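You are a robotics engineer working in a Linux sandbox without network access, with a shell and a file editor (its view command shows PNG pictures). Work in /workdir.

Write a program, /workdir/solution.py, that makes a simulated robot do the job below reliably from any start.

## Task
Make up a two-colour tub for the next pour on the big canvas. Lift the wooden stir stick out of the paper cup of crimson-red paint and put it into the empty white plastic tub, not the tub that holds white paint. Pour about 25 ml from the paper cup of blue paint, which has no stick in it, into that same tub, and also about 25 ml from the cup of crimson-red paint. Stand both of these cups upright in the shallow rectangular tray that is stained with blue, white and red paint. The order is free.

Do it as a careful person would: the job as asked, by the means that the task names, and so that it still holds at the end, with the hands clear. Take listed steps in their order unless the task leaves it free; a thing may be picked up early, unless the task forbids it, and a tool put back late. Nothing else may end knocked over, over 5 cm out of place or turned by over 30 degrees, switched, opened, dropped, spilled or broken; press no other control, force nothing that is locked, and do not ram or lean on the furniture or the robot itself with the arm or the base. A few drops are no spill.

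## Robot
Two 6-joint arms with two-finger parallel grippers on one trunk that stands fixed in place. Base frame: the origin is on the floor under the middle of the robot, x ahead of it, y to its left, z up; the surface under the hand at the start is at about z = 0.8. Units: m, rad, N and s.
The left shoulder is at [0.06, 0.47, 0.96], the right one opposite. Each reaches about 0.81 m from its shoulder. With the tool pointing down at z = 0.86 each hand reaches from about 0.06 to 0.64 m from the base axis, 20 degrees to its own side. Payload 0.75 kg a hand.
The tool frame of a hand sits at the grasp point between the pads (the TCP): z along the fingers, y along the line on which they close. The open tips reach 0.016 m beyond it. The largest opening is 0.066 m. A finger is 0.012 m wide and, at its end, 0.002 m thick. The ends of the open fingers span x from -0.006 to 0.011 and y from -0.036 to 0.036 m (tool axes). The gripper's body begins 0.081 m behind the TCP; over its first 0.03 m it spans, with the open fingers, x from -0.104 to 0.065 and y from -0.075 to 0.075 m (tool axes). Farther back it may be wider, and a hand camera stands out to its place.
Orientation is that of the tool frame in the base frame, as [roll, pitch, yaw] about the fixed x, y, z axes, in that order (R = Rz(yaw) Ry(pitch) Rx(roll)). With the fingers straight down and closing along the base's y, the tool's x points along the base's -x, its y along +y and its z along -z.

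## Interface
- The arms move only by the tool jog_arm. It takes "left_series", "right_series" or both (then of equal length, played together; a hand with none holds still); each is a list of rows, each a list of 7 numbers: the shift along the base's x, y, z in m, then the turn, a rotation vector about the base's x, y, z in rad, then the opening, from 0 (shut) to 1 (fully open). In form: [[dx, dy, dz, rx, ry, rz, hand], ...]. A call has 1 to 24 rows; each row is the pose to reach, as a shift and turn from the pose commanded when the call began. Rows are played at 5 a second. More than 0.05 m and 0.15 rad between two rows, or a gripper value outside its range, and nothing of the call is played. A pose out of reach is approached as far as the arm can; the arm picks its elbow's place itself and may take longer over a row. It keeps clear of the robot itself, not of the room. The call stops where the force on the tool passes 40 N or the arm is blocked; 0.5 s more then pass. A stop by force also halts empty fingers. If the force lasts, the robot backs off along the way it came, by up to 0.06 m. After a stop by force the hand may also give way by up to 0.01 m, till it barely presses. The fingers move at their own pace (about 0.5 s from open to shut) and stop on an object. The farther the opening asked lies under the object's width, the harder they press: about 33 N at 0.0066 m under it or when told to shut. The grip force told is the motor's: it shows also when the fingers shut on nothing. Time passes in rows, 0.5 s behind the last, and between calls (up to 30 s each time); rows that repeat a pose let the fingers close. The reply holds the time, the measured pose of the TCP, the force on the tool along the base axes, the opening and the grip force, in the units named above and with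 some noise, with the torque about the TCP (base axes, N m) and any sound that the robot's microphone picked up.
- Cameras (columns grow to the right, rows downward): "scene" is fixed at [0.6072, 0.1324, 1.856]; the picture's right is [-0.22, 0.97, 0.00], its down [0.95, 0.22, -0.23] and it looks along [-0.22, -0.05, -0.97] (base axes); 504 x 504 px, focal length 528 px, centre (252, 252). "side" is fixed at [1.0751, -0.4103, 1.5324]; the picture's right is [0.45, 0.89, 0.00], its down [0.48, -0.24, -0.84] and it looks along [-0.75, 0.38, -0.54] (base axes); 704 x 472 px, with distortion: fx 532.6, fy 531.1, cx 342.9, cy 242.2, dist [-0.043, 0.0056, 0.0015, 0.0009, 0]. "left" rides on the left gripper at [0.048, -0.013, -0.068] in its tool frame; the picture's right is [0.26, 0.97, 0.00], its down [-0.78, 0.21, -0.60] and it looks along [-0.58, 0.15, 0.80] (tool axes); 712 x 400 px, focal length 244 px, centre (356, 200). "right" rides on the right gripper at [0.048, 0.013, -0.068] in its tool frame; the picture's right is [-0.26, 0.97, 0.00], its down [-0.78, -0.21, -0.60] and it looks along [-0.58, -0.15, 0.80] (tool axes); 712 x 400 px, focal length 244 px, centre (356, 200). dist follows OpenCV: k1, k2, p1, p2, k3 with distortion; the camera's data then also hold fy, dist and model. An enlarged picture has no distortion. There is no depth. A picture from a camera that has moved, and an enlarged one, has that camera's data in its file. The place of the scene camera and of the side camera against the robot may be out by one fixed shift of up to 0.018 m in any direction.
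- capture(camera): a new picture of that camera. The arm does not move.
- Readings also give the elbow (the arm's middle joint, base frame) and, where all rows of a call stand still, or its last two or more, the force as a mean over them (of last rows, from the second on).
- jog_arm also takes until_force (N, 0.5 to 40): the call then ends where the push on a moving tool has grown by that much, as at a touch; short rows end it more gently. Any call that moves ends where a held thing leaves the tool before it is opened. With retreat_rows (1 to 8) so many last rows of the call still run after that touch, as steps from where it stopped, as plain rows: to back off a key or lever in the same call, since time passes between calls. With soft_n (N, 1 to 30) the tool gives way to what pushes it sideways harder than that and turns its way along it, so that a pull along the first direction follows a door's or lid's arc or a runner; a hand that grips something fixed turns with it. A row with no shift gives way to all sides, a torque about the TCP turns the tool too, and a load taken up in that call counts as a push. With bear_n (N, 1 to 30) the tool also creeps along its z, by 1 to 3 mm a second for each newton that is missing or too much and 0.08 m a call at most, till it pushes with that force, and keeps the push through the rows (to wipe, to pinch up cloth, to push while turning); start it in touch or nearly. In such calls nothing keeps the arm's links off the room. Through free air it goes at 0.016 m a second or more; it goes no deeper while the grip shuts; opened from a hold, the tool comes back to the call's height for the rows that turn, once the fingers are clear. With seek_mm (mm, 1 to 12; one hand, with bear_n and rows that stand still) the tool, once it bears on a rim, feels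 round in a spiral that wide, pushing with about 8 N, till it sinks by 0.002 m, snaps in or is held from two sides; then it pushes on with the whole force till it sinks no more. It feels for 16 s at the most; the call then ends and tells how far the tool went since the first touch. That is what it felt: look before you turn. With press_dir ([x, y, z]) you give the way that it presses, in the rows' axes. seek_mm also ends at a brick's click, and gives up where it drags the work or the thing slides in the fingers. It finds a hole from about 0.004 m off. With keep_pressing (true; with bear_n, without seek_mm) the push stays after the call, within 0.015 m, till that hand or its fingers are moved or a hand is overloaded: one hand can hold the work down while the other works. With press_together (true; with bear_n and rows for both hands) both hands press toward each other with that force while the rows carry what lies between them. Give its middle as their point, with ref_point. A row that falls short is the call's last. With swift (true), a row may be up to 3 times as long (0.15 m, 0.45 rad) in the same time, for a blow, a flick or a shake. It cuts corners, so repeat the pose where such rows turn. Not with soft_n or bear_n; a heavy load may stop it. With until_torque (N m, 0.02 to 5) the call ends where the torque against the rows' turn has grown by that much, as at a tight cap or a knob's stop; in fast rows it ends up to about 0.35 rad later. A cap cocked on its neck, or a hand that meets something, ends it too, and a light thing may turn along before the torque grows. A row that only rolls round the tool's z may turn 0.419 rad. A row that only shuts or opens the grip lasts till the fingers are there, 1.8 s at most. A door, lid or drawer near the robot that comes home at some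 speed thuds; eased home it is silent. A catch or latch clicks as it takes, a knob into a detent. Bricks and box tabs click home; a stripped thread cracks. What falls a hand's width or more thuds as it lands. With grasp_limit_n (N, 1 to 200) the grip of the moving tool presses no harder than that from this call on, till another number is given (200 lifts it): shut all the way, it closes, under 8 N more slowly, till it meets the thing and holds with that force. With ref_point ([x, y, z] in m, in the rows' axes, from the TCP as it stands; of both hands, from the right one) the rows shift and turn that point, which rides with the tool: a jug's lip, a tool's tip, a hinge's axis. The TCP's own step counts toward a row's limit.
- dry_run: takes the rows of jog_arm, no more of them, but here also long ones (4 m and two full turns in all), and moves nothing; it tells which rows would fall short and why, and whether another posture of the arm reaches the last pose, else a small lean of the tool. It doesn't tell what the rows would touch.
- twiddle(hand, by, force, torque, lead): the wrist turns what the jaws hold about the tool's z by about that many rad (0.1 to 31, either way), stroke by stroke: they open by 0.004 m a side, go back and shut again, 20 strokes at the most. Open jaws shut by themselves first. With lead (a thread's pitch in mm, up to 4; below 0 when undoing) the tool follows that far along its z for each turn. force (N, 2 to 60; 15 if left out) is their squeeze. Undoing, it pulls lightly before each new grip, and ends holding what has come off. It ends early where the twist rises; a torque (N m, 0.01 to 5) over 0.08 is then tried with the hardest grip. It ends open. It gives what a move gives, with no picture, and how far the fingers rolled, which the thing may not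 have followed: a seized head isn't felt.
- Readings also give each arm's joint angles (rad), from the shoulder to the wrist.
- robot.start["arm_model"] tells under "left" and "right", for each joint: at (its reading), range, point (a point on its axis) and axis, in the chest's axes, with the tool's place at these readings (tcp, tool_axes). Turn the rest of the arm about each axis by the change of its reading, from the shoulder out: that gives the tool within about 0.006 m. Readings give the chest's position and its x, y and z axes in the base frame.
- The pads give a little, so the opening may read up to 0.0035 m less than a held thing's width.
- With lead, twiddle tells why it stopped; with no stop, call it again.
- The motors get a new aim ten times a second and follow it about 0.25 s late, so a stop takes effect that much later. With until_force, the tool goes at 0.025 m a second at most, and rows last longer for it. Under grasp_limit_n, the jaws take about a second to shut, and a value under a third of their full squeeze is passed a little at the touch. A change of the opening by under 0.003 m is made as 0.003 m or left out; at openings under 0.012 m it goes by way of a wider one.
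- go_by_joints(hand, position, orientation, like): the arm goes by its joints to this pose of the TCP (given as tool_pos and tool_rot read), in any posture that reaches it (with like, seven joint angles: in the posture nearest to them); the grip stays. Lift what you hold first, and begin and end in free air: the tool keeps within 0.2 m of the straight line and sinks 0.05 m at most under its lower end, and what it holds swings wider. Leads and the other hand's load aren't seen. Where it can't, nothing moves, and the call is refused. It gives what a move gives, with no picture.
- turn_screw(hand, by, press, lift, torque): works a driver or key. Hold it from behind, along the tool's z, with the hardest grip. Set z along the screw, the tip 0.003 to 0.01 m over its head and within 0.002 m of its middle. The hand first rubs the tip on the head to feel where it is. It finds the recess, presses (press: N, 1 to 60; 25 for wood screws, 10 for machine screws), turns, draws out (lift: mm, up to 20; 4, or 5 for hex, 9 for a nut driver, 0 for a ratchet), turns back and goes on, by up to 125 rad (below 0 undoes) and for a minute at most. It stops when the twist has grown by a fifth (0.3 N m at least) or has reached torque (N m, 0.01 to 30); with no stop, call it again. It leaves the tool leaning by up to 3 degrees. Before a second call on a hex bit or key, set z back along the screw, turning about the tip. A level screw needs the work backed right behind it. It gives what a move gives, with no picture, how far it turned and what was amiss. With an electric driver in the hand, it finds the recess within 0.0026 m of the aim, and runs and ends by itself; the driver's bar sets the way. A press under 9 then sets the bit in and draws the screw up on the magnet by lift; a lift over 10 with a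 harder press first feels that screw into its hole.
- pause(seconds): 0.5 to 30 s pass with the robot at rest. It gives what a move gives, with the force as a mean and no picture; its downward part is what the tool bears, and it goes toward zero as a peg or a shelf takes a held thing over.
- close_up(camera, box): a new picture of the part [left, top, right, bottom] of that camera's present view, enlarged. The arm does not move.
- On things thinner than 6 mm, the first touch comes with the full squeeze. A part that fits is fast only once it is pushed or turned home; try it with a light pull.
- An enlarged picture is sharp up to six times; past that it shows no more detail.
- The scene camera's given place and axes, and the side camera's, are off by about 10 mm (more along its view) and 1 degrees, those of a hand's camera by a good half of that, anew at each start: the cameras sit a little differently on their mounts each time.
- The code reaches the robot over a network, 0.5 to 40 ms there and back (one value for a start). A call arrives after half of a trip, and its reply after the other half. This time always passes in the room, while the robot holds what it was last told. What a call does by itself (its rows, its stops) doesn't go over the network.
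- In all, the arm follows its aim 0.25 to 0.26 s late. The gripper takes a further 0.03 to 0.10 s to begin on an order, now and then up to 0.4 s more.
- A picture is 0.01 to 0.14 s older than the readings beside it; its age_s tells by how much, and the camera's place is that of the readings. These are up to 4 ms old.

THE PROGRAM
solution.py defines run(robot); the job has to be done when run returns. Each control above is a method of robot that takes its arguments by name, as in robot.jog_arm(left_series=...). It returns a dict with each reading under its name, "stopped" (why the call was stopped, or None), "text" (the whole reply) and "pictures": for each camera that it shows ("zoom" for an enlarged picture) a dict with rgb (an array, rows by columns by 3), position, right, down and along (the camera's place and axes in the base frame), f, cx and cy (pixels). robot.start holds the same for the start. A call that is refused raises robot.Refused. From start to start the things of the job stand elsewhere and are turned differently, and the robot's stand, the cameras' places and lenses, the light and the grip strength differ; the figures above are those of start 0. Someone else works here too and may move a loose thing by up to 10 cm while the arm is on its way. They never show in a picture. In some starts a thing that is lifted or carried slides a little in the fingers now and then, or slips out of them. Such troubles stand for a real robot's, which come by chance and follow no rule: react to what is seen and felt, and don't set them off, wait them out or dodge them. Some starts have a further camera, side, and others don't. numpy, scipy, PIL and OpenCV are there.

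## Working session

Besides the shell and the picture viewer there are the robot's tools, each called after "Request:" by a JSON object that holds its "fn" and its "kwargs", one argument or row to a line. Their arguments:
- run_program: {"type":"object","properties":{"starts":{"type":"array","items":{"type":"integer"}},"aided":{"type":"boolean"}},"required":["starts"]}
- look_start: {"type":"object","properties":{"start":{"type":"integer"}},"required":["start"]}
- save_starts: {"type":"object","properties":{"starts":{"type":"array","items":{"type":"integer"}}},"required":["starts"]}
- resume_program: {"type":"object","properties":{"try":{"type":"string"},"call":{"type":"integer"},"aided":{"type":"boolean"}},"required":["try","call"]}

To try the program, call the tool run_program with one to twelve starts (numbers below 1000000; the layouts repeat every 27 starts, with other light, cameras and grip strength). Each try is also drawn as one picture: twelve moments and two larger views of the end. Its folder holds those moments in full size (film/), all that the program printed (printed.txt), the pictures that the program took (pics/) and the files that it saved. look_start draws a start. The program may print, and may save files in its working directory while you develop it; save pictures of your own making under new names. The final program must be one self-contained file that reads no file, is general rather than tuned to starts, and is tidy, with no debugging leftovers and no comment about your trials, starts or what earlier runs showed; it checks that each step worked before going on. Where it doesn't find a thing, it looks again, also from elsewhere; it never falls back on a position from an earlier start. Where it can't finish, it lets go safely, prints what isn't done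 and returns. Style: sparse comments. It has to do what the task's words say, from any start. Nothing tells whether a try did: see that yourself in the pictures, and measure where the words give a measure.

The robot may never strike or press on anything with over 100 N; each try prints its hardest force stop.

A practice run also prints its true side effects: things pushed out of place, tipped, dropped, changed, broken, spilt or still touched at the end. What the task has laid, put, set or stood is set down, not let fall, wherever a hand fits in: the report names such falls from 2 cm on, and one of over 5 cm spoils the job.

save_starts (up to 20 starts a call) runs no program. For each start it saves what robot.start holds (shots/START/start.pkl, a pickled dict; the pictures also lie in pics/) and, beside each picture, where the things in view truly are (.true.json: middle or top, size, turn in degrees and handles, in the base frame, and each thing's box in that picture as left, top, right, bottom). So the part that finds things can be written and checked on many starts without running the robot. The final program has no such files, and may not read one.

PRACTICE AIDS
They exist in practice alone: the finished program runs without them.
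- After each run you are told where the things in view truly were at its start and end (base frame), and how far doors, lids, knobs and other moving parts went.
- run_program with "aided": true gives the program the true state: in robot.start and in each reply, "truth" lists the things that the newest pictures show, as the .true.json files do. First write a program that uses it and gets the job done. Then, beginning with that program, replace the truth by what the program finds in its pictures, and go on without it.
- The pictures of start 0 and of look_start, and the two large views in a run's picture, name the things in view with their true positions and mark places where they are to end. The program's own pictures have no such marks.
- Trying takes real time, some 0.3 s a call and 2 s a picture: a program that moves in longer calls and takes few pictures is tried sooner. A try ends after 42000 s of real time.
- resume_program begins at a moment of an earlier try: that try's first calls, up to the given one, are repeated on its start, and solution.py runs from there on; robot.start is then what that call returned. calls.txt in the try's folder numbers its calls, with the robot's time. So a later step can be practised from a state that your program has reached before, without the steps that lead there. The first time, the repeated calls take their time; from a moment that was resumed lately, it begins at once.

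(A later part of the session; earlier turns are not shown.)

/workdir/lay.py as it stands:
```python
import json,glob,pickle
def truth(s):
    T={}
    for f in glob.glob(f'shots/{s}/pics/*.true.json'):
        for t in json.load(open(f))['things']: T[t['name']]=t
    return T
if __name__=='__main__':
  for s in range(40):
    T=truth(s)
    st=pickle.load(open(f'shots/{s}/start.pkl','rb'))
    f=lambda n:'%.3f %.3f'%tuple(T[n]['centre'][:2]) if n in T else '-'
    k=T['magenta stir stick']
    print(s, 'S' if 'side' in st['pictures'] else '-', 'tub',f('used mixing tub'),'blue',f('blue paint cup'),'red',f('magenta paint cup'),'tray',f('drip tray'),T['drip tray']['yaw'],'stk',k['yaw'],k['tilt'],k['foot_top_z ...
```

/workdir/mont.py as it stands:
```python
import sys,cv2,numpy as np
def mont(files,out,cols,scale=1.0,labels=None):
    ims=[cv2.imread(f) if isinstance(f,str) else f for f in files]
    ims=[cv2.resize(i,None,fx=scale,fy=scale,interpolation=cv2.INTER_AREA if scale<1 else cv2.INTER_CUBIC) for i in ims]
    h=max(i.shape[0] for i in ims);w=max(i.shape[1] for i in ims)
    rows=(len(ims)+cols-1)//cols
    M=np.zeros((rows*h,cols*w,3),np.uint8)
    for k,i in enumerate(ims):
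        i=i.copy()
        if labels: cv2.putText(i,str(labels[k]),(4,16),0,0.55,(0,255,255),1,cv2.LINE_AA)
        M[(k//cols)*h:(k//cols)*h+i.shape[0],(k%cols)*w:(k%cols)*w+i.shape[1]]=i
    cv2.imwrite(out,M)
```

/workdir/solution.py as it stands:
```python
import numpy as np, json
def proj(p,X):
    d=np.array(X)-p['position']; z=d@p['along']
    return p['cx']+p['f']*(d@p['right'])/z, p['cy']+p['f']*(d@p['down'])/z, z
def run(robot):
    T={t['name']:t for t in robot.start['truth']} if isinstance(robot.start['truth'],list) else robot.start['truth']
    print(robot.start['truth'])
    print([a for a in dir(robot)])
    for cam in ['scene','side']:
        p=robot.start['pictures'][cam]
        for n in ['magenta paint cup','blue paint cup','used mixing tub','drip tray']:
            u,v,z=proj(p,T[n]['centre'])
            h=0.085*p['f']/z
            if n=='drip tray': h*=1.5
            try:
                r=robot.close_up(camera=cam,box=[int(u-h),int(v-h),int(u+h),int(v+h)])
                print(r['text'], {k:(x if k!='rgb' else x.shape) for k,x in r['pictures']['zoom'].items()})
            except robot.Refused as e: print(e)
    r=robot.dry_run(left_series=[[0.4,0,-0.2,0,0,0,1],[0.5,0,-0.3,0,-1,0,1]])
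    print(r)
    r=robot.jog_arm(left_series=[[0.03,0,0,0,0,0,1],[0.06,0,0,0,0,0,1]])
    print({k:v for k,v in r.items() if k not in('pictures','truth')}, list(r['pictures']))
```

View /workdir/m1.png

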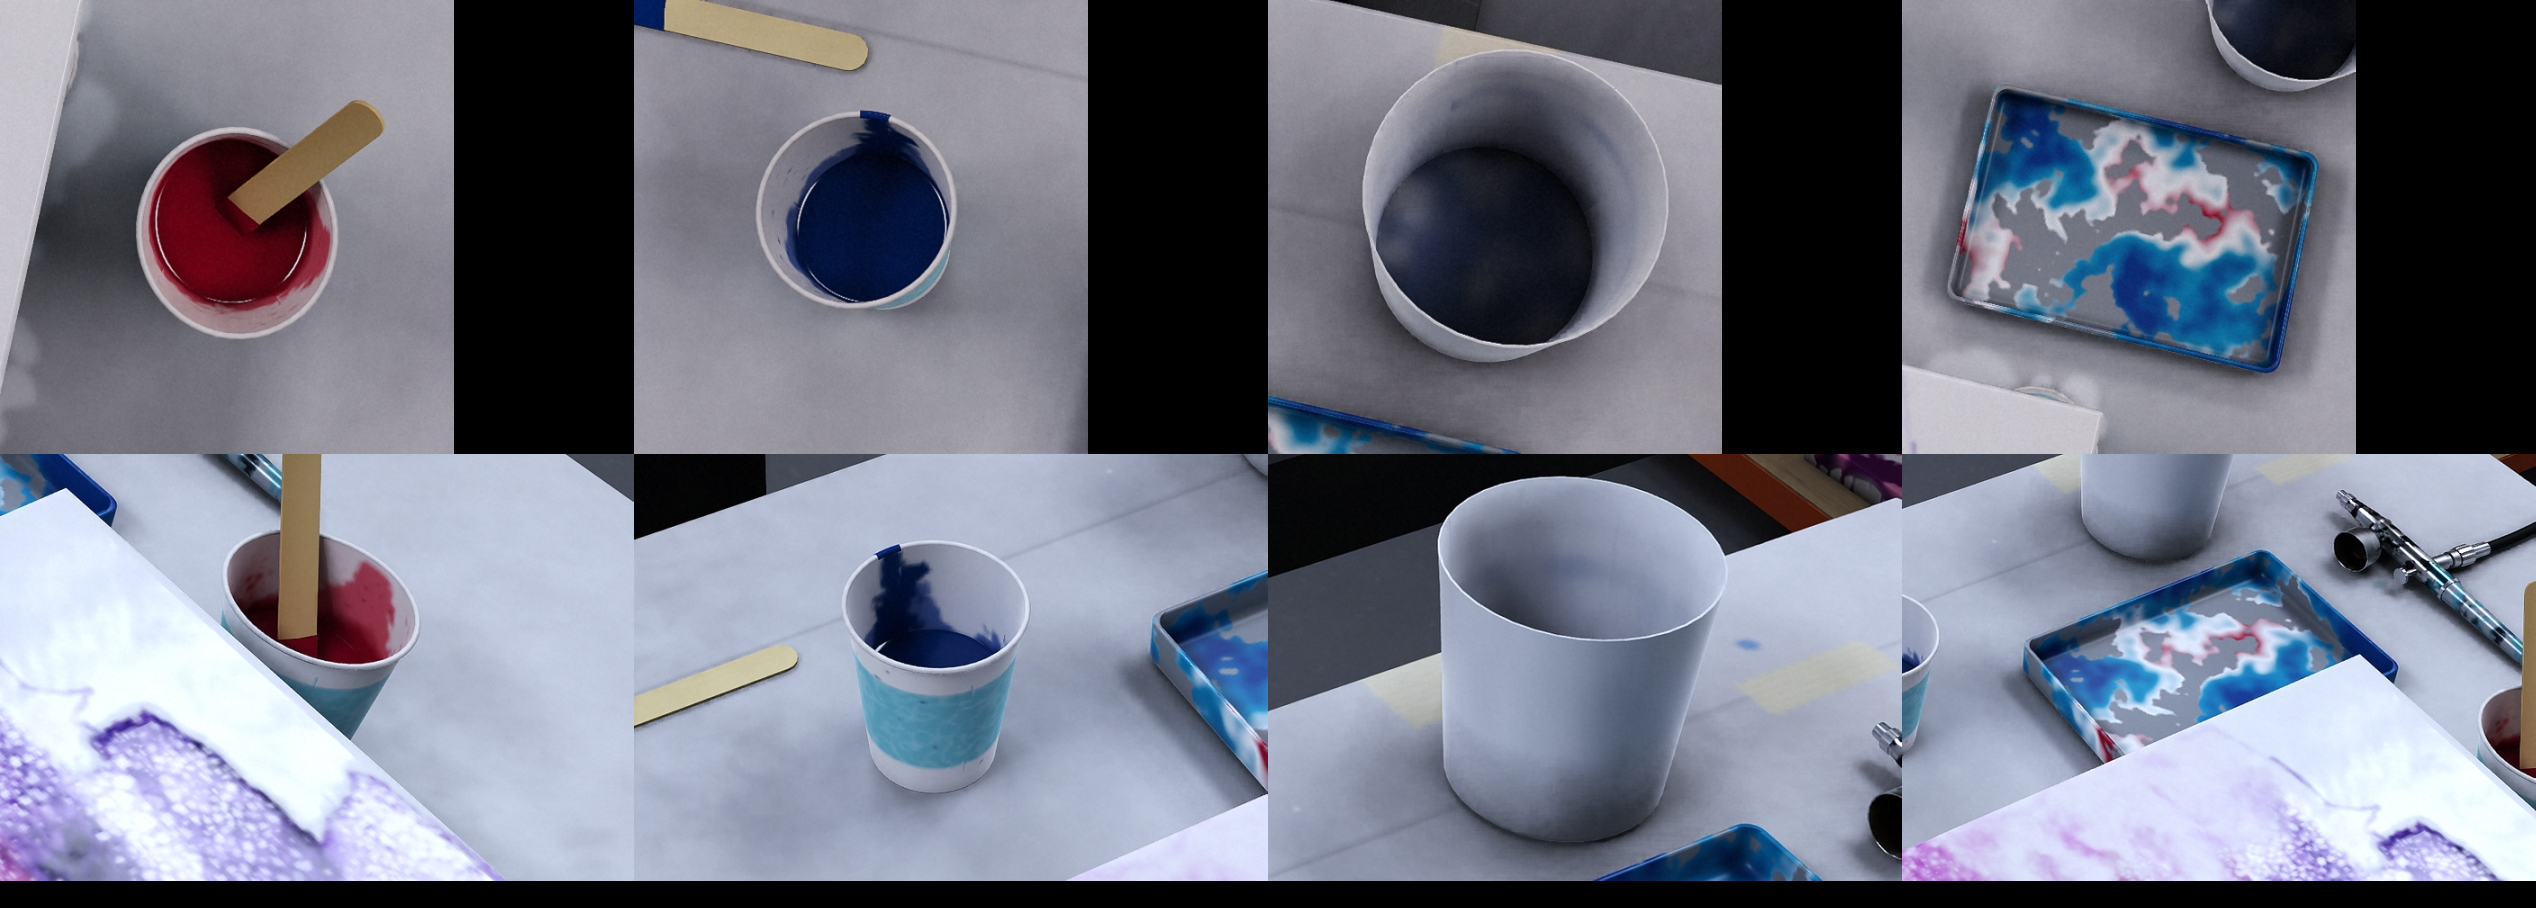

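```bash
cd /workdir; mkdir -p dev; cat > dev/base.py <<'E'
import math
import numpy as np
import cv2
from scipy.spatial.transform import Rotation

UP = np.array([0.0, 0.0, 1.0])


def rx(a):
    c, s = math.cos(a), math.sin(a)
    return np.array([[1, 0, 0], [0, c, -s], [0, s, c]])


def ry(a):
    c, s = math.cos(a), math.sin(a)
    return np.array([[c, 0, s], [0, 1, 0], [-s, 0, c]])


def rz(a):
    c, s = math.cos(a), math.sin(a)
    return np.array([[c, -s, 0], [s, c, 0], [0, 0, 1]])


def rot(v):
    return cv2.Rodrigues(np.asarray(v, float))[0]


def rotvec(R):
    return Rotation.from_matrix(R).as_rotvec()


def unit(v):
    v = np.asarray(v, float)
    return v / np.linalg.norm(v)


def wrap(a):
    return (a + math.pi) % (2 * math.pi) - math.pi


TOOL0 = ry(math.pi / 2)


class Kinematics:
    def __init__(self, start, hand):
        m = start["arm_model"][hand]
        pts = np.array(m["point"])
        keep = [0, 1, 3, 4, 5, 6]
        self.shoulder = np.array(start["chest position"]) + pts[1]
        self.upper = np.linalg.norm(pts[3] - pts[1])
        self.fore = np.linalg.norm(pts[5] - pts[3])
        self.hand = np.linalg.norm(np.array(m["tcp"]) - pts[5])
        self.sign = m["axis"][0][2]
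        self.lo, self.hi = np.array(m["range"])[keep].T
        e = rz(-self.sign * m["at"][0]) @ (pts[3] - pts[1])
        self.bend = math.atan2(e[0], e[2]) - m["at"][1]

    def chain(self, q):
        A = rz(self.sign * q[0])
        elbow = self.shoulder + A @ ry(q[1] + self.bend)[:, 2] * self.upper
        F = A @ ry(q[1] + q[2] - math.pi / 2)
        wrist = elbow + F[:, 0] * self.fore
        R = F @ rx(self.sign * q[3]) @ ry(q[4]) @ rx(self.sign * q[5]) @ TOOL0
        return elbow, wrist, wrist + R[:, 2] * self.hand, R

    def fk(self, q):
        return self.chain(q)[2:]

    def ik(self, p, R, margin=0.0):
        w = p - R[:, 2] * self.hand - self.shoulder
        d = np.linalg.norm(w)
        c = (d * d - self.upper ** 2 - self.fore ** 2) / (2 * self.upper * self.fore)
        if abs(c) >= 1:
            return []
        knee = math.acos(c)
        az = math.atan2(w[1], w[0])
        lean = math.atan2(math.hypot(w[0], w[1]), w[2]) - math.atan2(
            self.fore * math.sin(knee), self.upper + self.fore * c)
        q1, q2 = lean - self.bend, knee + self.bend
        M = (rz(az) @ ry(q1 + q2 - math.pi / 2)).T @ R @ TOOL0.T
        out = []
        for s in (1, -1):
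            q = np.array([self.sign * az, q1, q2,
                          self.sign * math.atan2(s * M[1, 0], -s * M[2, 0]),
                          s * math.acos(min(1, max(-1, M[0, 0]))),
                          self.sign * math.atan2(s * M[0, 1], s * M[0, 2])])
            if np.all(q > self.lo + margin) and np.all(q < self.hi - margin):
                out.append(q)
        return out


def tool_frame(azimuth, pitch, roll):
    return rz(azimuth) @ ry(pitch) @ rx(roll) @ TOOL0
E
cat > dev/t1.py <<'E'
from base import *
import pickle
s=pickle.load(open('../shots/0/start.pkl','rb'))
for h in ['left','right']:
    K=Kinematics(s,h); q=np.array(s[h+'_joint angles'])[[0,1,3,4,5,6]]
    print(K.upper,K.fore,K.hand,K.bend)
    p,R=K.fk(q); print(p,s[h+'_tool_pos'],Rotation.from_matrix(R).as_euler('xyz'),s[h+'_tool_rot'],K.ik(p,R),q)
K=Kinematics(s,'left')
np.set_printoptions(precision=2,suppress=True)
c=np.array([0.462,-0.049,0.866]); az0=math.atan2(c[1]-0.47,c[0]-0.06);print(az0)
for d in [-0.5,-0.25,0,0.25,0.5]:
    print(d,K.ik(c,tool_frame(az0+d,np.radians(60),math.pi)))
c=np.array([0.38,0.211,0.97]); az0=math.atan2(c[1]-0.47,c[0]-0.06);print(az0)
for d in [-0.8,-0.4,0,0.4,0.8]:
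  for t in [-70,-35,0,35,70]:
    print(d,t,K.ik(c,rz(az0+d)@rx(np.radians(t))@tool_frame(0,np.radians(60),math.pi)))
E
cd dev; python3 t1.py; cd ..; python3 -c "
from lay import *
print({(n,tuple(t.get('size',[]))) for s in range(40) for n,t in truth(s).items()})"
```

```text
0.3058179033346478 0.29999189989064706 0.19970846251473673 0.19599307864934767
[0.2887709  0.20555956 1.15255303] [0.289, 0.2057, 1.1523] [ 3.13337961 -0.00336574  3.13855588] [3.133, -0.003, 3.14] [array([ 0.859,  0.023,  1.23 , -0.003,  1.897,  0.855])] [ 0.859  0.023  1.23  -0.003  1.897  0.855]
0.30589491659718704 0.30006902539249203 0.1997036053755665 0.1957522453782806
[ 0.30053416 -0.47        1.15842374] [0.3006, -0.47, 1.1586] [ 3.14157043 -0.00740731 -3.13859257] [3.141, -0.005, -3.138] [array([ 0.   , -0.335,  1.583,  0.   ,  1.901, -0.003])] [ 0.    -0.335  1.583  0.     1.901 -0.003]
-0.9117571632775173
-0.5 [array([0.83, 0.93, 0.82, 0.34, 0.97, 2.42]), array([ 0.83,  0.93,  0.82, -2.8 , -0.97, -0.72])]
-0.25 [array([0.87, 0.87, 0.93, 0.19, 0.85, 2.75]), array([ 0.87,  0.87,  0.93, -2.95, -0.85, -0.39])]
0 []
0.25 [array([ 0.96,  0.87,  0.93, -0.19,  0.85, -2.76]), array([ 0.96,  0.87,  0.93,  2.95, -0.85,  0.39])]
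0.5 [array([ 1.  ,  0.93,  0.82, -0.34,  0.97, -2.42]), array([ 1.  ,  0.93,  0.82,  2.8 , -0.97,  0.72])]
-0.6804313208645257
-0.8 -70 [array([0.3 , 0.64, 1.4 , 0.98, 1.95, 2.28])]
-0.8 -35 [array([0.35, 0.35, 1.6 , 0.73, 1.53, 2.02]), array([ 0.35,  0.35,  1.6 , -2.41, -1.53, -1.12])]
-0.8 0 [array([0.47, 0.04, 1.92, 0.54, 0.96, 1.87]), array([ 0.47,  0.04,  1.92, -2.6 , -0.96, -1.28])]
-0.8 35 [array([ 0.67, -0.15,  2.26,  0.08,  0.25,  2.1 ])]
-0.8 70 [array([ 0.86, -0.06,  2.52, -2.5 ,  0.67, -1.79]), array([ 0.86, -0.06,  2.52,  0.64, -0.67,  1.35])]
-0.4 -70 [array([0.22, 0.45, 1.75, 1.15, 1.63, 2.28]), array([ 0.22,  0.45,  1.75, -1.99, -1.63, -0.86])]
-0.4 -35 [array([0.33, 0.18, 1.85, 0.85, 1.22, 2.21]), array([ 0.33,  0.18,  1.85, -2.3 , -1.22, -0.93])]
-0.4 0 [array([ 0.56, -0.04,  2.02,  0.38,  0.73,  2.39]), array([ 0.56, -0.04,  2.02, -2.76, -0.73, -0.75])]
-0.4 35 [array([ 0.86, -0.1 ,  2.21, -0.89,  0.51, -2.85]), array([ 0.86, -0.1 ,  2.21,  2.25, -0.51,  0.29])]
-0.4 70 [array([ 1.09,  0.07,  2.35, -1.78,  0.99, -2.13]), array([ 1.09,  0.07,  2.35,  1.36, -0.99,  1.01])]
0 -70 [array([0.2 , 0.26, 2.07, 1.39, 1.32, 2.24]), array([ 0.2 ,  0.26,  2.07, -1.75, -1.32, -0.9 ])]
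0 -35 [array([0.37, 0.02, 2.06, 0.94, 0.89, 2.44]), array([ 0.37,  0.02,  2.06, -2.2 , -0.89, -0.7 ])]
0 0 []
0 35 [array([ 0.99,  0.02,  2.06, -0.94,  0.89, -2.44]), array([ 0.99,  0.02,  2.06,  2.2 , -0.89,  0.7 ])]
0 70 [array([ 1.16,  0.26,  2.07, -1.4 ,  1.32, -2.24]), array([ 1.16,  0.26,  2.07,  1.75, -1.32,  0.9 ])]
0.4 -70 [array([0.27, 0.07, 2.35, 1.78, 0.99, 2.13]), array([ 0.27,  0.07,  2.35, -1.36, -0.99, -1.01])]
0.4 -35 [array([ 0.5 , -0.1 ,  2.21,  0.89,  0.51,  2.85]), array([ 0.5 , -0.1 ,  2.21, -2.25, -0.51, -0.29])]
0.4 0 [array([ 0.8 , -0.04,  2.02, -0.38,  0.73, -2.39]), array([ 0.8 , -0.04,  2.02,  2.76, -0.73,  0.75])]
0.4 35 [array([ 1.03,  0.18,  1.85, -0.85,  1.22, -2.21]), array([ 1.03,  0.18,  1.85,  2.3 , -1.22,  0.93])]
0.4 70 [array([ 1.14,  0.45,  1.75, -1.15,  1.63, -2.28]), array([ 1.14,  0.45,  1.75,  1.99, -1.63,  0.86])]
0.8 -70 [array([ 0.5 , -0.06,  2.52,  2.5 ,  0.67,  1.79]), array([ 0.5 , -0.06,  2.52, -0.64, -0.67, -1.35])]
0.8 -35 [array([ 0.69, -0.15,  2.26, -0.08,  0.25, -2.1 ])]
0.8 0 [array([ 0.89,  0.04,  1.92, -0.54,  0.96, -1.87]), array([ 0.89,  0.04,  1.92,  2.6 , -0.96,  1.27])]
0.8 35 [array([ 1.01,  0.35,  1.6 , -0.73,  1.53, -2.02]), array([ 1.01,  0.35,  1.6 ,  2.41, -1.53,  1.12])]
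0.8 70 [array([ 1.06,  0.64,  1.4 , -0.98,  1.95, -2.28])]
{('magenta stir stick', (0.15, 0.015, 0.002)), ('blue paint cup', (0.07, 0.069, 0.078)), ('white stir stick', (0.15, 0.015, 0.002)), ('drip tray', (0.19, 0.125, 0.022)), ('airbrush trigger', ()), ('magenta paint cup', (0.07, 0.069, 0.078)), ('blue stir stick', (0.15, 0.015, 0.002)), ('white paint bottle cap', (0.031, 0.031, 0.016)), ('airbrush', (0.182, 0.093, 0.028)), ('upturned paper cup', (0.07, 0.069, 0.078)), ('used mixing tub', (0.11, 0.107, 0.108)), ('white paint tub', (0.11, 0.107, 0.108))}
```

```bash
cd /workdir; cat > dev/arm0.py <<'E'

class Arm:
    def __init__(self, robot, hand):
        self.robot, self.hand = robot, hand
        self.kin = Kinematics(robot.start, hand)
        self.read(robot.start)
        self.cp, self.cR = self.p.copy(), self.R.copy()
        self.grip = 1.0

    def read(self, r):
        h = self.hand
        self.r = r
        self.p = np.array(r[h + "_tool_pos"])
        self.R = Rotation.from_euler("xyz", r[h + "_tool_rot"]).as_matrix()
        self.q = np.array(r[h + "_joint angles"])[[0, 1, 3, 4, 5, 6]]
        self.width = r[h + "_gripper_width"]
        self.force = np.array(r[h + "_contact_force"])

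    def play(self, poses, tag='', **kw):
        for i in range(0, len(poses), 24):
            part = poses[i:i + 24]
            rows = [[*map(float, p - self.cp), *map(float, rotvec(R @ self.cR.T)), self.grip] for p, R in part]
            r = self.robot.jog_arm(**{self.hand + "_series": rows}, **kw)
            self.read(r)
            self.cp, self.cR = part[-1]
            self.log(tag)
            if r["stopped"]:
                self.cp, self.cR = self.p.copy(), self.R.copy()
                return False
        return True

    def log(self, tag):
        r=self.r
        extra=[l for l in r['text'].split('\n') if not l.startswith(('left_','right_','chest','t:','left joints','right joints'))]
        print(tag,'t',r['t'],'p',self.p.round(4),'err',((self.p-self.cp)*1000).round(1),np.degrees(rotvec(self.R@self.cR.T)).round(1),'q',self.q.round(2),'F',self.force,'w',self.width,r[self.hand+'_finger_force'],r['stopped'],extra)

    def line(self, p, R, step=0.02, turn=0.08, tag='', **kw):
        v = rotvec(R @ self.cR.T)
        n = max(1, int(math.ceil(max(np.linalg.norm(p - self.cp) / step, np.linalg.norm(v) / turn))))
        return self.play([(self.cp + (p - self.cp) * k / n, rot(v * k / n) @ self.cR) for k in range(1, n + 1)], tag, **kw)

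    def joints(self, q):
        p, R = self.kin.fk(q)
        r = self.robot.go_by_joints(hand=self.hand, position=p.tolist(), orientation=Rotation.from_matrix(R).as_euler("xyz").tolist(), like=[q[0], q[1], 0, *q[2:]])
        self.read(r)
        self.cp, self.cR = p, R
        self.log('joints')

    def hold(self, grip, n=3, **kw):
        self.grip = grip
        return self.play([(self.cp, self.cR)] * n, 'grip', **kw)


def proj(p,X):
    d=np.array(X)-p['position']; z=d@p['along']
    return p['cx']+p['f']*(d@p['right'])/z, p['cy']+p['f']*(d@p['down'])/z, z

def zoom(robot,cam,X,size):
    p=robot.start['pictures'][cam]
    u,v,z=proj(p,X); h=size*p['f']/z
    H,W=p['rgb'].shape[:2]
    try: return robot.close_up(camera=cam,box=[int(max(0,u-h)),int(max(0,v-h)),int(min(W,u+h)),int(min(H,v+h))])
    except robot.Refused as e: print(e)

def show(r,names):
    for t in r.get('truth',[]):
        if t['name'] in names: print('   ',t['name'],t['centre'],t['yaw'],t['tilt'],t['foot_top_z'],{k:v for k,v in t.items() if k not in ('name','centre','yaw','tilt','foot_top_z','size')})
E
cat > dev/e1.py <<'E'

def run(robot):
    np.set_printoptions(suppress=True,linewidth=200)
    T={t['name']:t for t in robot.start['truth']}
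    A=Arm(robot,'left')
    c=np.array(T['blue paint cup']['centre']); c[2]=0.878
    az=math.atan2(c[1]-0.47,c[0]-0.06)-0.3
    R=rz(az)@rx(np.radians(7))@tool_frame(0,np.radians(60),math.pi)
    left=rz(az)[:,1]
    g=c-left*0.031-UP*0.010
    pre=g+UP*0.10
    q=A.kin.ik(pre+UP*0.05,R)[0]
    A.joints(q)
    A.line(pre,R)
    A.hold(0.5)
    show(robot.capture(camera='left'),['blue paint cup'])
    A.line(g+UP*0.04,R,step=0.01)
    robot.capture(camera='left')
    zoom(robot,'side',g+UP*0.06,0.13)
    A.line(g,R,step=0.01)
    robot.capture(camera='left')
    A.hold(0.0,6,grasp_limit_n=15)
    show(robot.capture(camera='left'),['blue paint cup'])
    zoom(robot,'side',g+UP*0.02,0.1)
    A.line(g+UP*0.12,R,step=0.012)
    show(robot.capture(camera='left'),['blue paint cup'])
    zoom(robot,'side',g+UP*0.12,0.1)
    tub=np.array(T['used mixing tub']['centre']); tub[2]=0.908
    az2=math.atan2(tub[1]-0.47,tub[0]-0.06)-0.5
    lip=R.T@(c+left*0.035-g)
    R2=rz(az2-az)@R
    L=tub-rz(az2)[:,1]*0.015
    def pose(t):
        Rt=rot(-rz(az2)[:,0]*np.radians(t))@R2
        return L+UP*np.interp(t,[0,30,50,90],[0.10,0.075,0.045,0.03])-Rt@lip,Rt
    A.line(*pose(0))
    for t in [20,35,42,46,50,54,58,62,66]:
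        A.line(*pose(t),turn=0.04,tag=f'tilt{t}')
        show(robot.capture(camera='left'),['blue paint cup'])
        if t>=50: zoom(robot,'side',tub+UP*0.03,0.1)
    robot.pause(seconds=5)
    robot.capture(camera='left')
    for t in [45,30,0]: A.line(*pose(t),turn=0.06)
    robot.capture(camera='left')
    A.line(g+UP*0.12,R)
    A.line(g+UP*0.003,R,step=0.01)
    A.hold(0.5)
    A.line(g+UP*0.12,R)
    robot.capture(camera='left')
    zoom(robot,'scene',tub,0.08)
E
cat dev/base.py dev/arm0.py dev/e1.py > solution.py
```

```text
(no output)
```

Request:
{"fn": "run_program", "kwargs": {
  "starts": [0],
  "aided": true
}}

```text
start 0: the program ran to its end; ended at 49 s after 51 calls; force stops 0; side effects: none; picture: runs/004_start0/film.png
truly, at the start (base frame, m): magenta stir stick middle [0.675, 0.238, 0.867], turned 148.0 degrees; used mixing tub middle [0.38, 0.211, 0.854], turned -11.0 degrees; blue paint cup middle [0.462, -0.049, 0.839], turned -48.0 degrees; drip tray middle [0.52, 0.15, 0.811], turned 90.0 degrees; magenta paint cup middle [0.693, 0.227, 0.839], turned 90.0 degrees; white stir stick middle [0.427, -0.441, 0.861], turned 109.0 degrees; white paint tub middle [0.43, -0.45, 0.854], turned 90.0 degrees; airbrush trigger middle [0.512, 0.315, 0.811], slid to -0.0 (shut 0.0, open 0.003); airbrush middle [0.522, 0.342, 0.808], turned 179.0 degrees
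truly, at the end (base frame, m): magenta stir stick middle [0.675, 0.238, 0.867], turned 148.0 degrees; used mixing tub middle [0.38, 0.211, 0.854], turned -11.0 degrees; blue paint cup middle [0.464, -0.051, 0.839], turned -39.0 degrees; drip tray middle [0.52, 0.15, 0.811], turned 90.0 degrees; magenta paint cup middle [0.693, 0.227, 0.839], turned 90.0 degrees; blue stir stick middle [0.39, -0.15, 0.801], turned 90.0 degrees; upturned paper cup middle [0.654, 0.122, 0.839], turned -50.0 degrees; white stir stick middle [0.427, -0.441, 0.861], turned 109.0 degrees; white paint tub middle [0.43, -0.45, 0.854], turned 90.0 degrees; airbrush trigger middle [0.512, 0.315, 0.811], slid to -0.0 (shut 0.0, open 0.003); airbrush middle [0.522, 0.342, 0.808], turned 179.0 degrees; large wet canvas middle [0.85, -0.15, 0.893], turned 90.0 degrees; upturned paper cup middle [0.654, -0.422, 0.839], turned -50.0 degrees
truly, parts that move: airbrush trigger slides from 0 (shut) to 3 (open) mm: -0 at the start, -0 to -0 on the way, -0 at the end
 1.24 2.29] F [-12.9   5.1  -3.6] w 0.0053 15.8 None []
    blue paint cup [0.316, 0.184, 0.962] -41.0 46 [0.902, 1.021] {}
tilt46 t 23.4 p [0.3145 0.1865 0.9937] err [-2.6  1.4 -5.8] [0.9 0.6 0. ] q [0.44 0.07 1.93 0.87 1.29 2.28] F [-13.4   4.4  -4.1] w 0.0053 15.5 None []
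    blue paint cup [0.318, 0.183, 0.959] -42.0 50 [0.9, 1.019] {}
tilt50 t 24.4 p [0.3166 0.1878 0.9916] err [-3.2  1.6 -5.5] [ 1.   0.1 -0.2] q [0.42 0.1  1.92 0.9  1.33 2.26] F [-13.7   4.4  -3.4] w 0.0053 15.5 None []
    blue paint cup [0.318, 0.184, 0.958] -43.0 53 [0.898, 1.017] {}
tilt54 t 25.3 p [0.3196 0.1887 0.9929] err [-3.2  1.2 -6.1] [ 0.7  0.1 -0.4] q [0.4  0.14 1.9  0.94 1.39 2.26] F [-14.8   4.6  -2.6] w 0.0053 15.6 None []
    blue paint cup [0.319, 0.184, 0.96] -44.0 57 [0.9, 1.019] {}
tilt58 t 26.5 p [0.3233 0.1893 0.9955] err [-2.6  0.5 -5.2] [ 0.9  0.3 -0.5] q [0.38 0.18 1.87 0.97 1.45 2.27] F [-13.3   3.6  -2. ] w 0.0053 15.1 None []
    blue paint cup [0.32, 0.183, 0.963] -46.0 61 [0.904, 1.022] {}
tilt62 t 27.5 p [0.3263 0.192  0.9961] err [-3.   1.9 -6. ] [ 0.9  0.3 -0.3] q [0.36 0.21 1.86 1.   1.5  2.28] F [-14.9   4.3  -1.8] w 0.0053 15.4 None []
    blue paint cup [0.321, 0.185, 0.964] -47.0 65 [0.906, 1.022] {}
tilt66 t 28.5 p [0.3299 0.1928 0.9975] err [-3.   1.2 -5.7] [ 1.   0.2 -0.3] q [0.34 0.25 1.84 1.03 1.55 2.29] F [-14.9   4.5  -0.4] w 0.0053 15.1 None []
    blue paint cup [0.322, 0.185, 0.967] -48.0 69 [0.91, 1.024] {}
 t 36.0 p [0.3191 0.185  0.9877] err [  2.7   0.2 -12.4] [0.7 2.  0.1] q [0.44 0.1  1.92 0.87 1.29 2.27] F [16.1 -6.4 -1.3] w 0.0053 15.3 None []
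 t 37.5 p [0.3109 0.1826 0.9957] err [  2.3   1.  -11.6] [ 0.9  1.5 -0.1] q [ 0.55 -0.04  1.97  0.69  1.1   2.34] F [14.7 -7.3  0.4] w 0.0053 14.6 None []
 t 39.8 p [0.3057 0.1802 0.9866] err [  0.6   0.  -11.4] [1.4 1.6 0.1] q [ 0.83 -0.18  2.11  0.12  0.72  2.69] F [ 11.8 -11.9   2.1] w 0.0053 15.1 None []
 t 43.1 p [ 0.4334 -0.0565  0.9779] err [  0.4   3.4 -10.1] [1.  0.7 0.1] q [0.95 0.74 0.79 0.03 1.09 2.84] F [-17.   25.1  -6.9] w 0.0053 14.3 None []
 t 46.0 p [ 0.434  -0.0581  0.8689] err [ 1.   1.8 -2.1] [0.4 0.2 0.1] q [0.95 0.81 1.04 0.04 0.76 2.82] F [ 3.9 -4.6  6.7] w 0.0053 14.6 None []
grip t 47.4 p [ 0.4334 -0.0579  0.8671] err [ 0.4  2.  -3.9] [0.5 0.3 0.2] q [0.95 0.81 1.05 0.04 0.76 2.82] F [0.2 1.  5.8] w 0.0333 0.2 None []
 t 49.1 p [ 0.4324 -0.059   0.9476] err [ -0.6   0.9 -40.4] [3.  2.1 0.2] q [0.95 0.8  0.78 0.03 1.09 2.84] F [-1.8  1.9 -8.4] w 0.0333 0.0 None []
```

```bash
cd /workdir; head -22 runs/004_start0/printed.txt | cut -c1-200; ls runs/004_start0/pics/*.png | xargs -n1 basename | tr '\n' ' '; python3 -c "
from mont import *
import glob
f=sorted(glob.glob('runs/004_start0/pics/*left.png'))[1:]
mont(f,'m1.png',3,0.9,[x[-12:-9] for x in f])
f=sorted(glob.glob('runs/004_start0/pics/*zoom.png'))
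mont(f,'m2.png',3,0.9,[x[-12:-9] for x in f])
"
```

```text
joints t 2.3 p [ 0.433  -0.0564  1.0076] err [  0.    3.5 -10.4] [ 1.6  0.6 -0.2] q [0.95 0.77 0.64 0.03 1.23 2.83] F [-18.6  26.4  -7.2] w 0.0661 0.1 None []
 t 3.4 p [ 0.4346 -0.058   0.9466] err [  1.6   1.9 -21.4] [2.  1.1 0.1] q [0.95 0.78 0.83 0.03 1.04 2.84] F [ 14.8 -19.6   3.3] w 0.0661 0.0 None []
grip t 4.7 p [ 0.4341 -0.0577  0.9456] err [  1.1   2.2 -22.4] [2.  1.2 0.1] q [0.95 0.77 0.84 0.03 1.04 2.84] F [ 3.7 -3.5 -2.1] w 0.0329 0.2 None []
    blue paint cup [0.462, -0.049, 0.839] -48.0 0 [0.8, 0.878] {}
 t 6.4 p [ 0.4342 -0.0586  0.9041] err [ 1.2  1.3 -3.9] [0.7 0.5 0.3] q [0.95 0.78 0.98 0.04 0.87 2.83] F [ 3.9 -4.2  6. ] w 0.0329 0.1 None []
 t 8.0 p [ 0.4337 -0.0579  0.8638] err [ 0.7  2.  -4.2] [0.6 0.5 0.3] q [0.95 0.82 1.04 0.04 0.76 2.83] F [ 3.1 -4.5  6.3] w 0.0329 0.1 None []
grip t 11.0 p [ 0.434  -0.0582  0.8628] err [ 1.   1.7 -5.2] [0.8 0.1 0.1] q [0.95 0.82 1.04 0.03 0.76 2.83] F [ 2.7 -2.5  7.7] w 0.0073 21.7 None []
    blue paint cup [0.462, -0.042, 0.84] -33.0 2 [0.799, 0.881] {}
 t 13.5 p [ 0.4303 -0.0578  0.9444] err [ -2.7   2.1 -43.6] [ 3.4  2.5 -0.1] q [0.95 0.79 0.8  0.03 1.09 2.84] F [-1.3  0.6 -9.2] w 0.0053 15.2 None []
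    blue paint cup [0.459, -0.045, 0.917] -40.0 7 [0.873, 0.961] {}
 t 16.9 p [0.3048 0.1783 0.9871] err [ -0.3  -1.9 -10.9] [1.5 1.2 0.1] q [ 0.84 -0.18  2.11  0.1   0.72  2.7 ] F [  9.7 -13.9   0.1] w 0.0053 15.9 None []
tilt20 t 19.2 p [0.3018 0.1827 0.9987] err [-3.8  2.3 -5.8] [ 0.8  0.2 -0.2] q [ 0.65 -0.14  2.03  0.53  0.96  2.42] F [-10.8   7.9  -6.1] w 0.0053 15.7 None []
    blue paint cup [0.32, 0.187, 0.965] -37.0 25 [0.913, 1.018] {}
tilt35 t 21.2 p [0.3079 0.1849 0.9996] err [-2.9  2.4 -5.6] [0.8 0.3 0.1] q [ 0.52 -0.03  1.97  0.75  1.15  2.32] F [-12.9   5.3  -5.3] w 0.0053 14.8 None []
    blue paint cup [0.317, 0.184, 0.965] -39.0 39 [0.907, 1.023] {}
tilt42 t 22.5 p [0.3109 0.186  0.9966] err [-3.7  1.9 -5.1] [ 0.9  0.3 -0.2] q [0.47 0.03 1.95 0.82 1.24 2.29] F [-12.9   5.1  -3.6] w 0.0053 15.8 None []
    blue paint cup [0.316, 0.184, 0.962] -41.0 46 [0.902, 1.021] {}
tilt46 t 23.4 p [0.3145 0.1865 0.9937] err [-2.6  1.4 -5.8] [0.9 0.6 0. ] q [0.44 0.07 1.93 0.87 1.29 2.28] F [-13.4   4.4  -4.1] w 0.0053 15.5 None []
    blue paint cup [0.318, 0.183, 0.959] -42.0 50 [0.9, 1.019] {}
tilt50 t 24.4 p [0.3166 0.1878 0.9916] err [-3.2  1.6 -5.5] [ 1.   0.1 -0.2] q [0.42 0.1  1.92 0.9  1.33 2.26] F [-13.7   4.4  -3.4] w 0.0053 15.5 None []
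    blue paint cup [0.318, 0.184, 0.958] -43.0 53 [0.898, 1.017] {}
tilt54 t 25.3 p [0.3196 0.1887 0.9929] err [-3.2  1.2 -6.1] [ 0.7  0.1 -0.4] q [0.4  0.14 1.9  0.94 1.39 2.26] F [-14.8   4.6  -2.6] w 0.0053 15.6 None []
000_left.png 000_right.png 000_scene.png 000_side.png 004_left.png 007_left.png 008_zoom.png 010_left.png 012_left.png 013_zoom.png 016_left.png 017_zoom.png 021_left.png 023_left.png 025_left.png 027_left.png 030_left.png 031_zoom.png 033_left.png 034_zoom.png 036_left.png 037_zoom.png 039_left.png 040_zoom.png 042_left.png 043_zoom.png 046_left.png 051_left.png 057_left.png 058_zoom.png 
```

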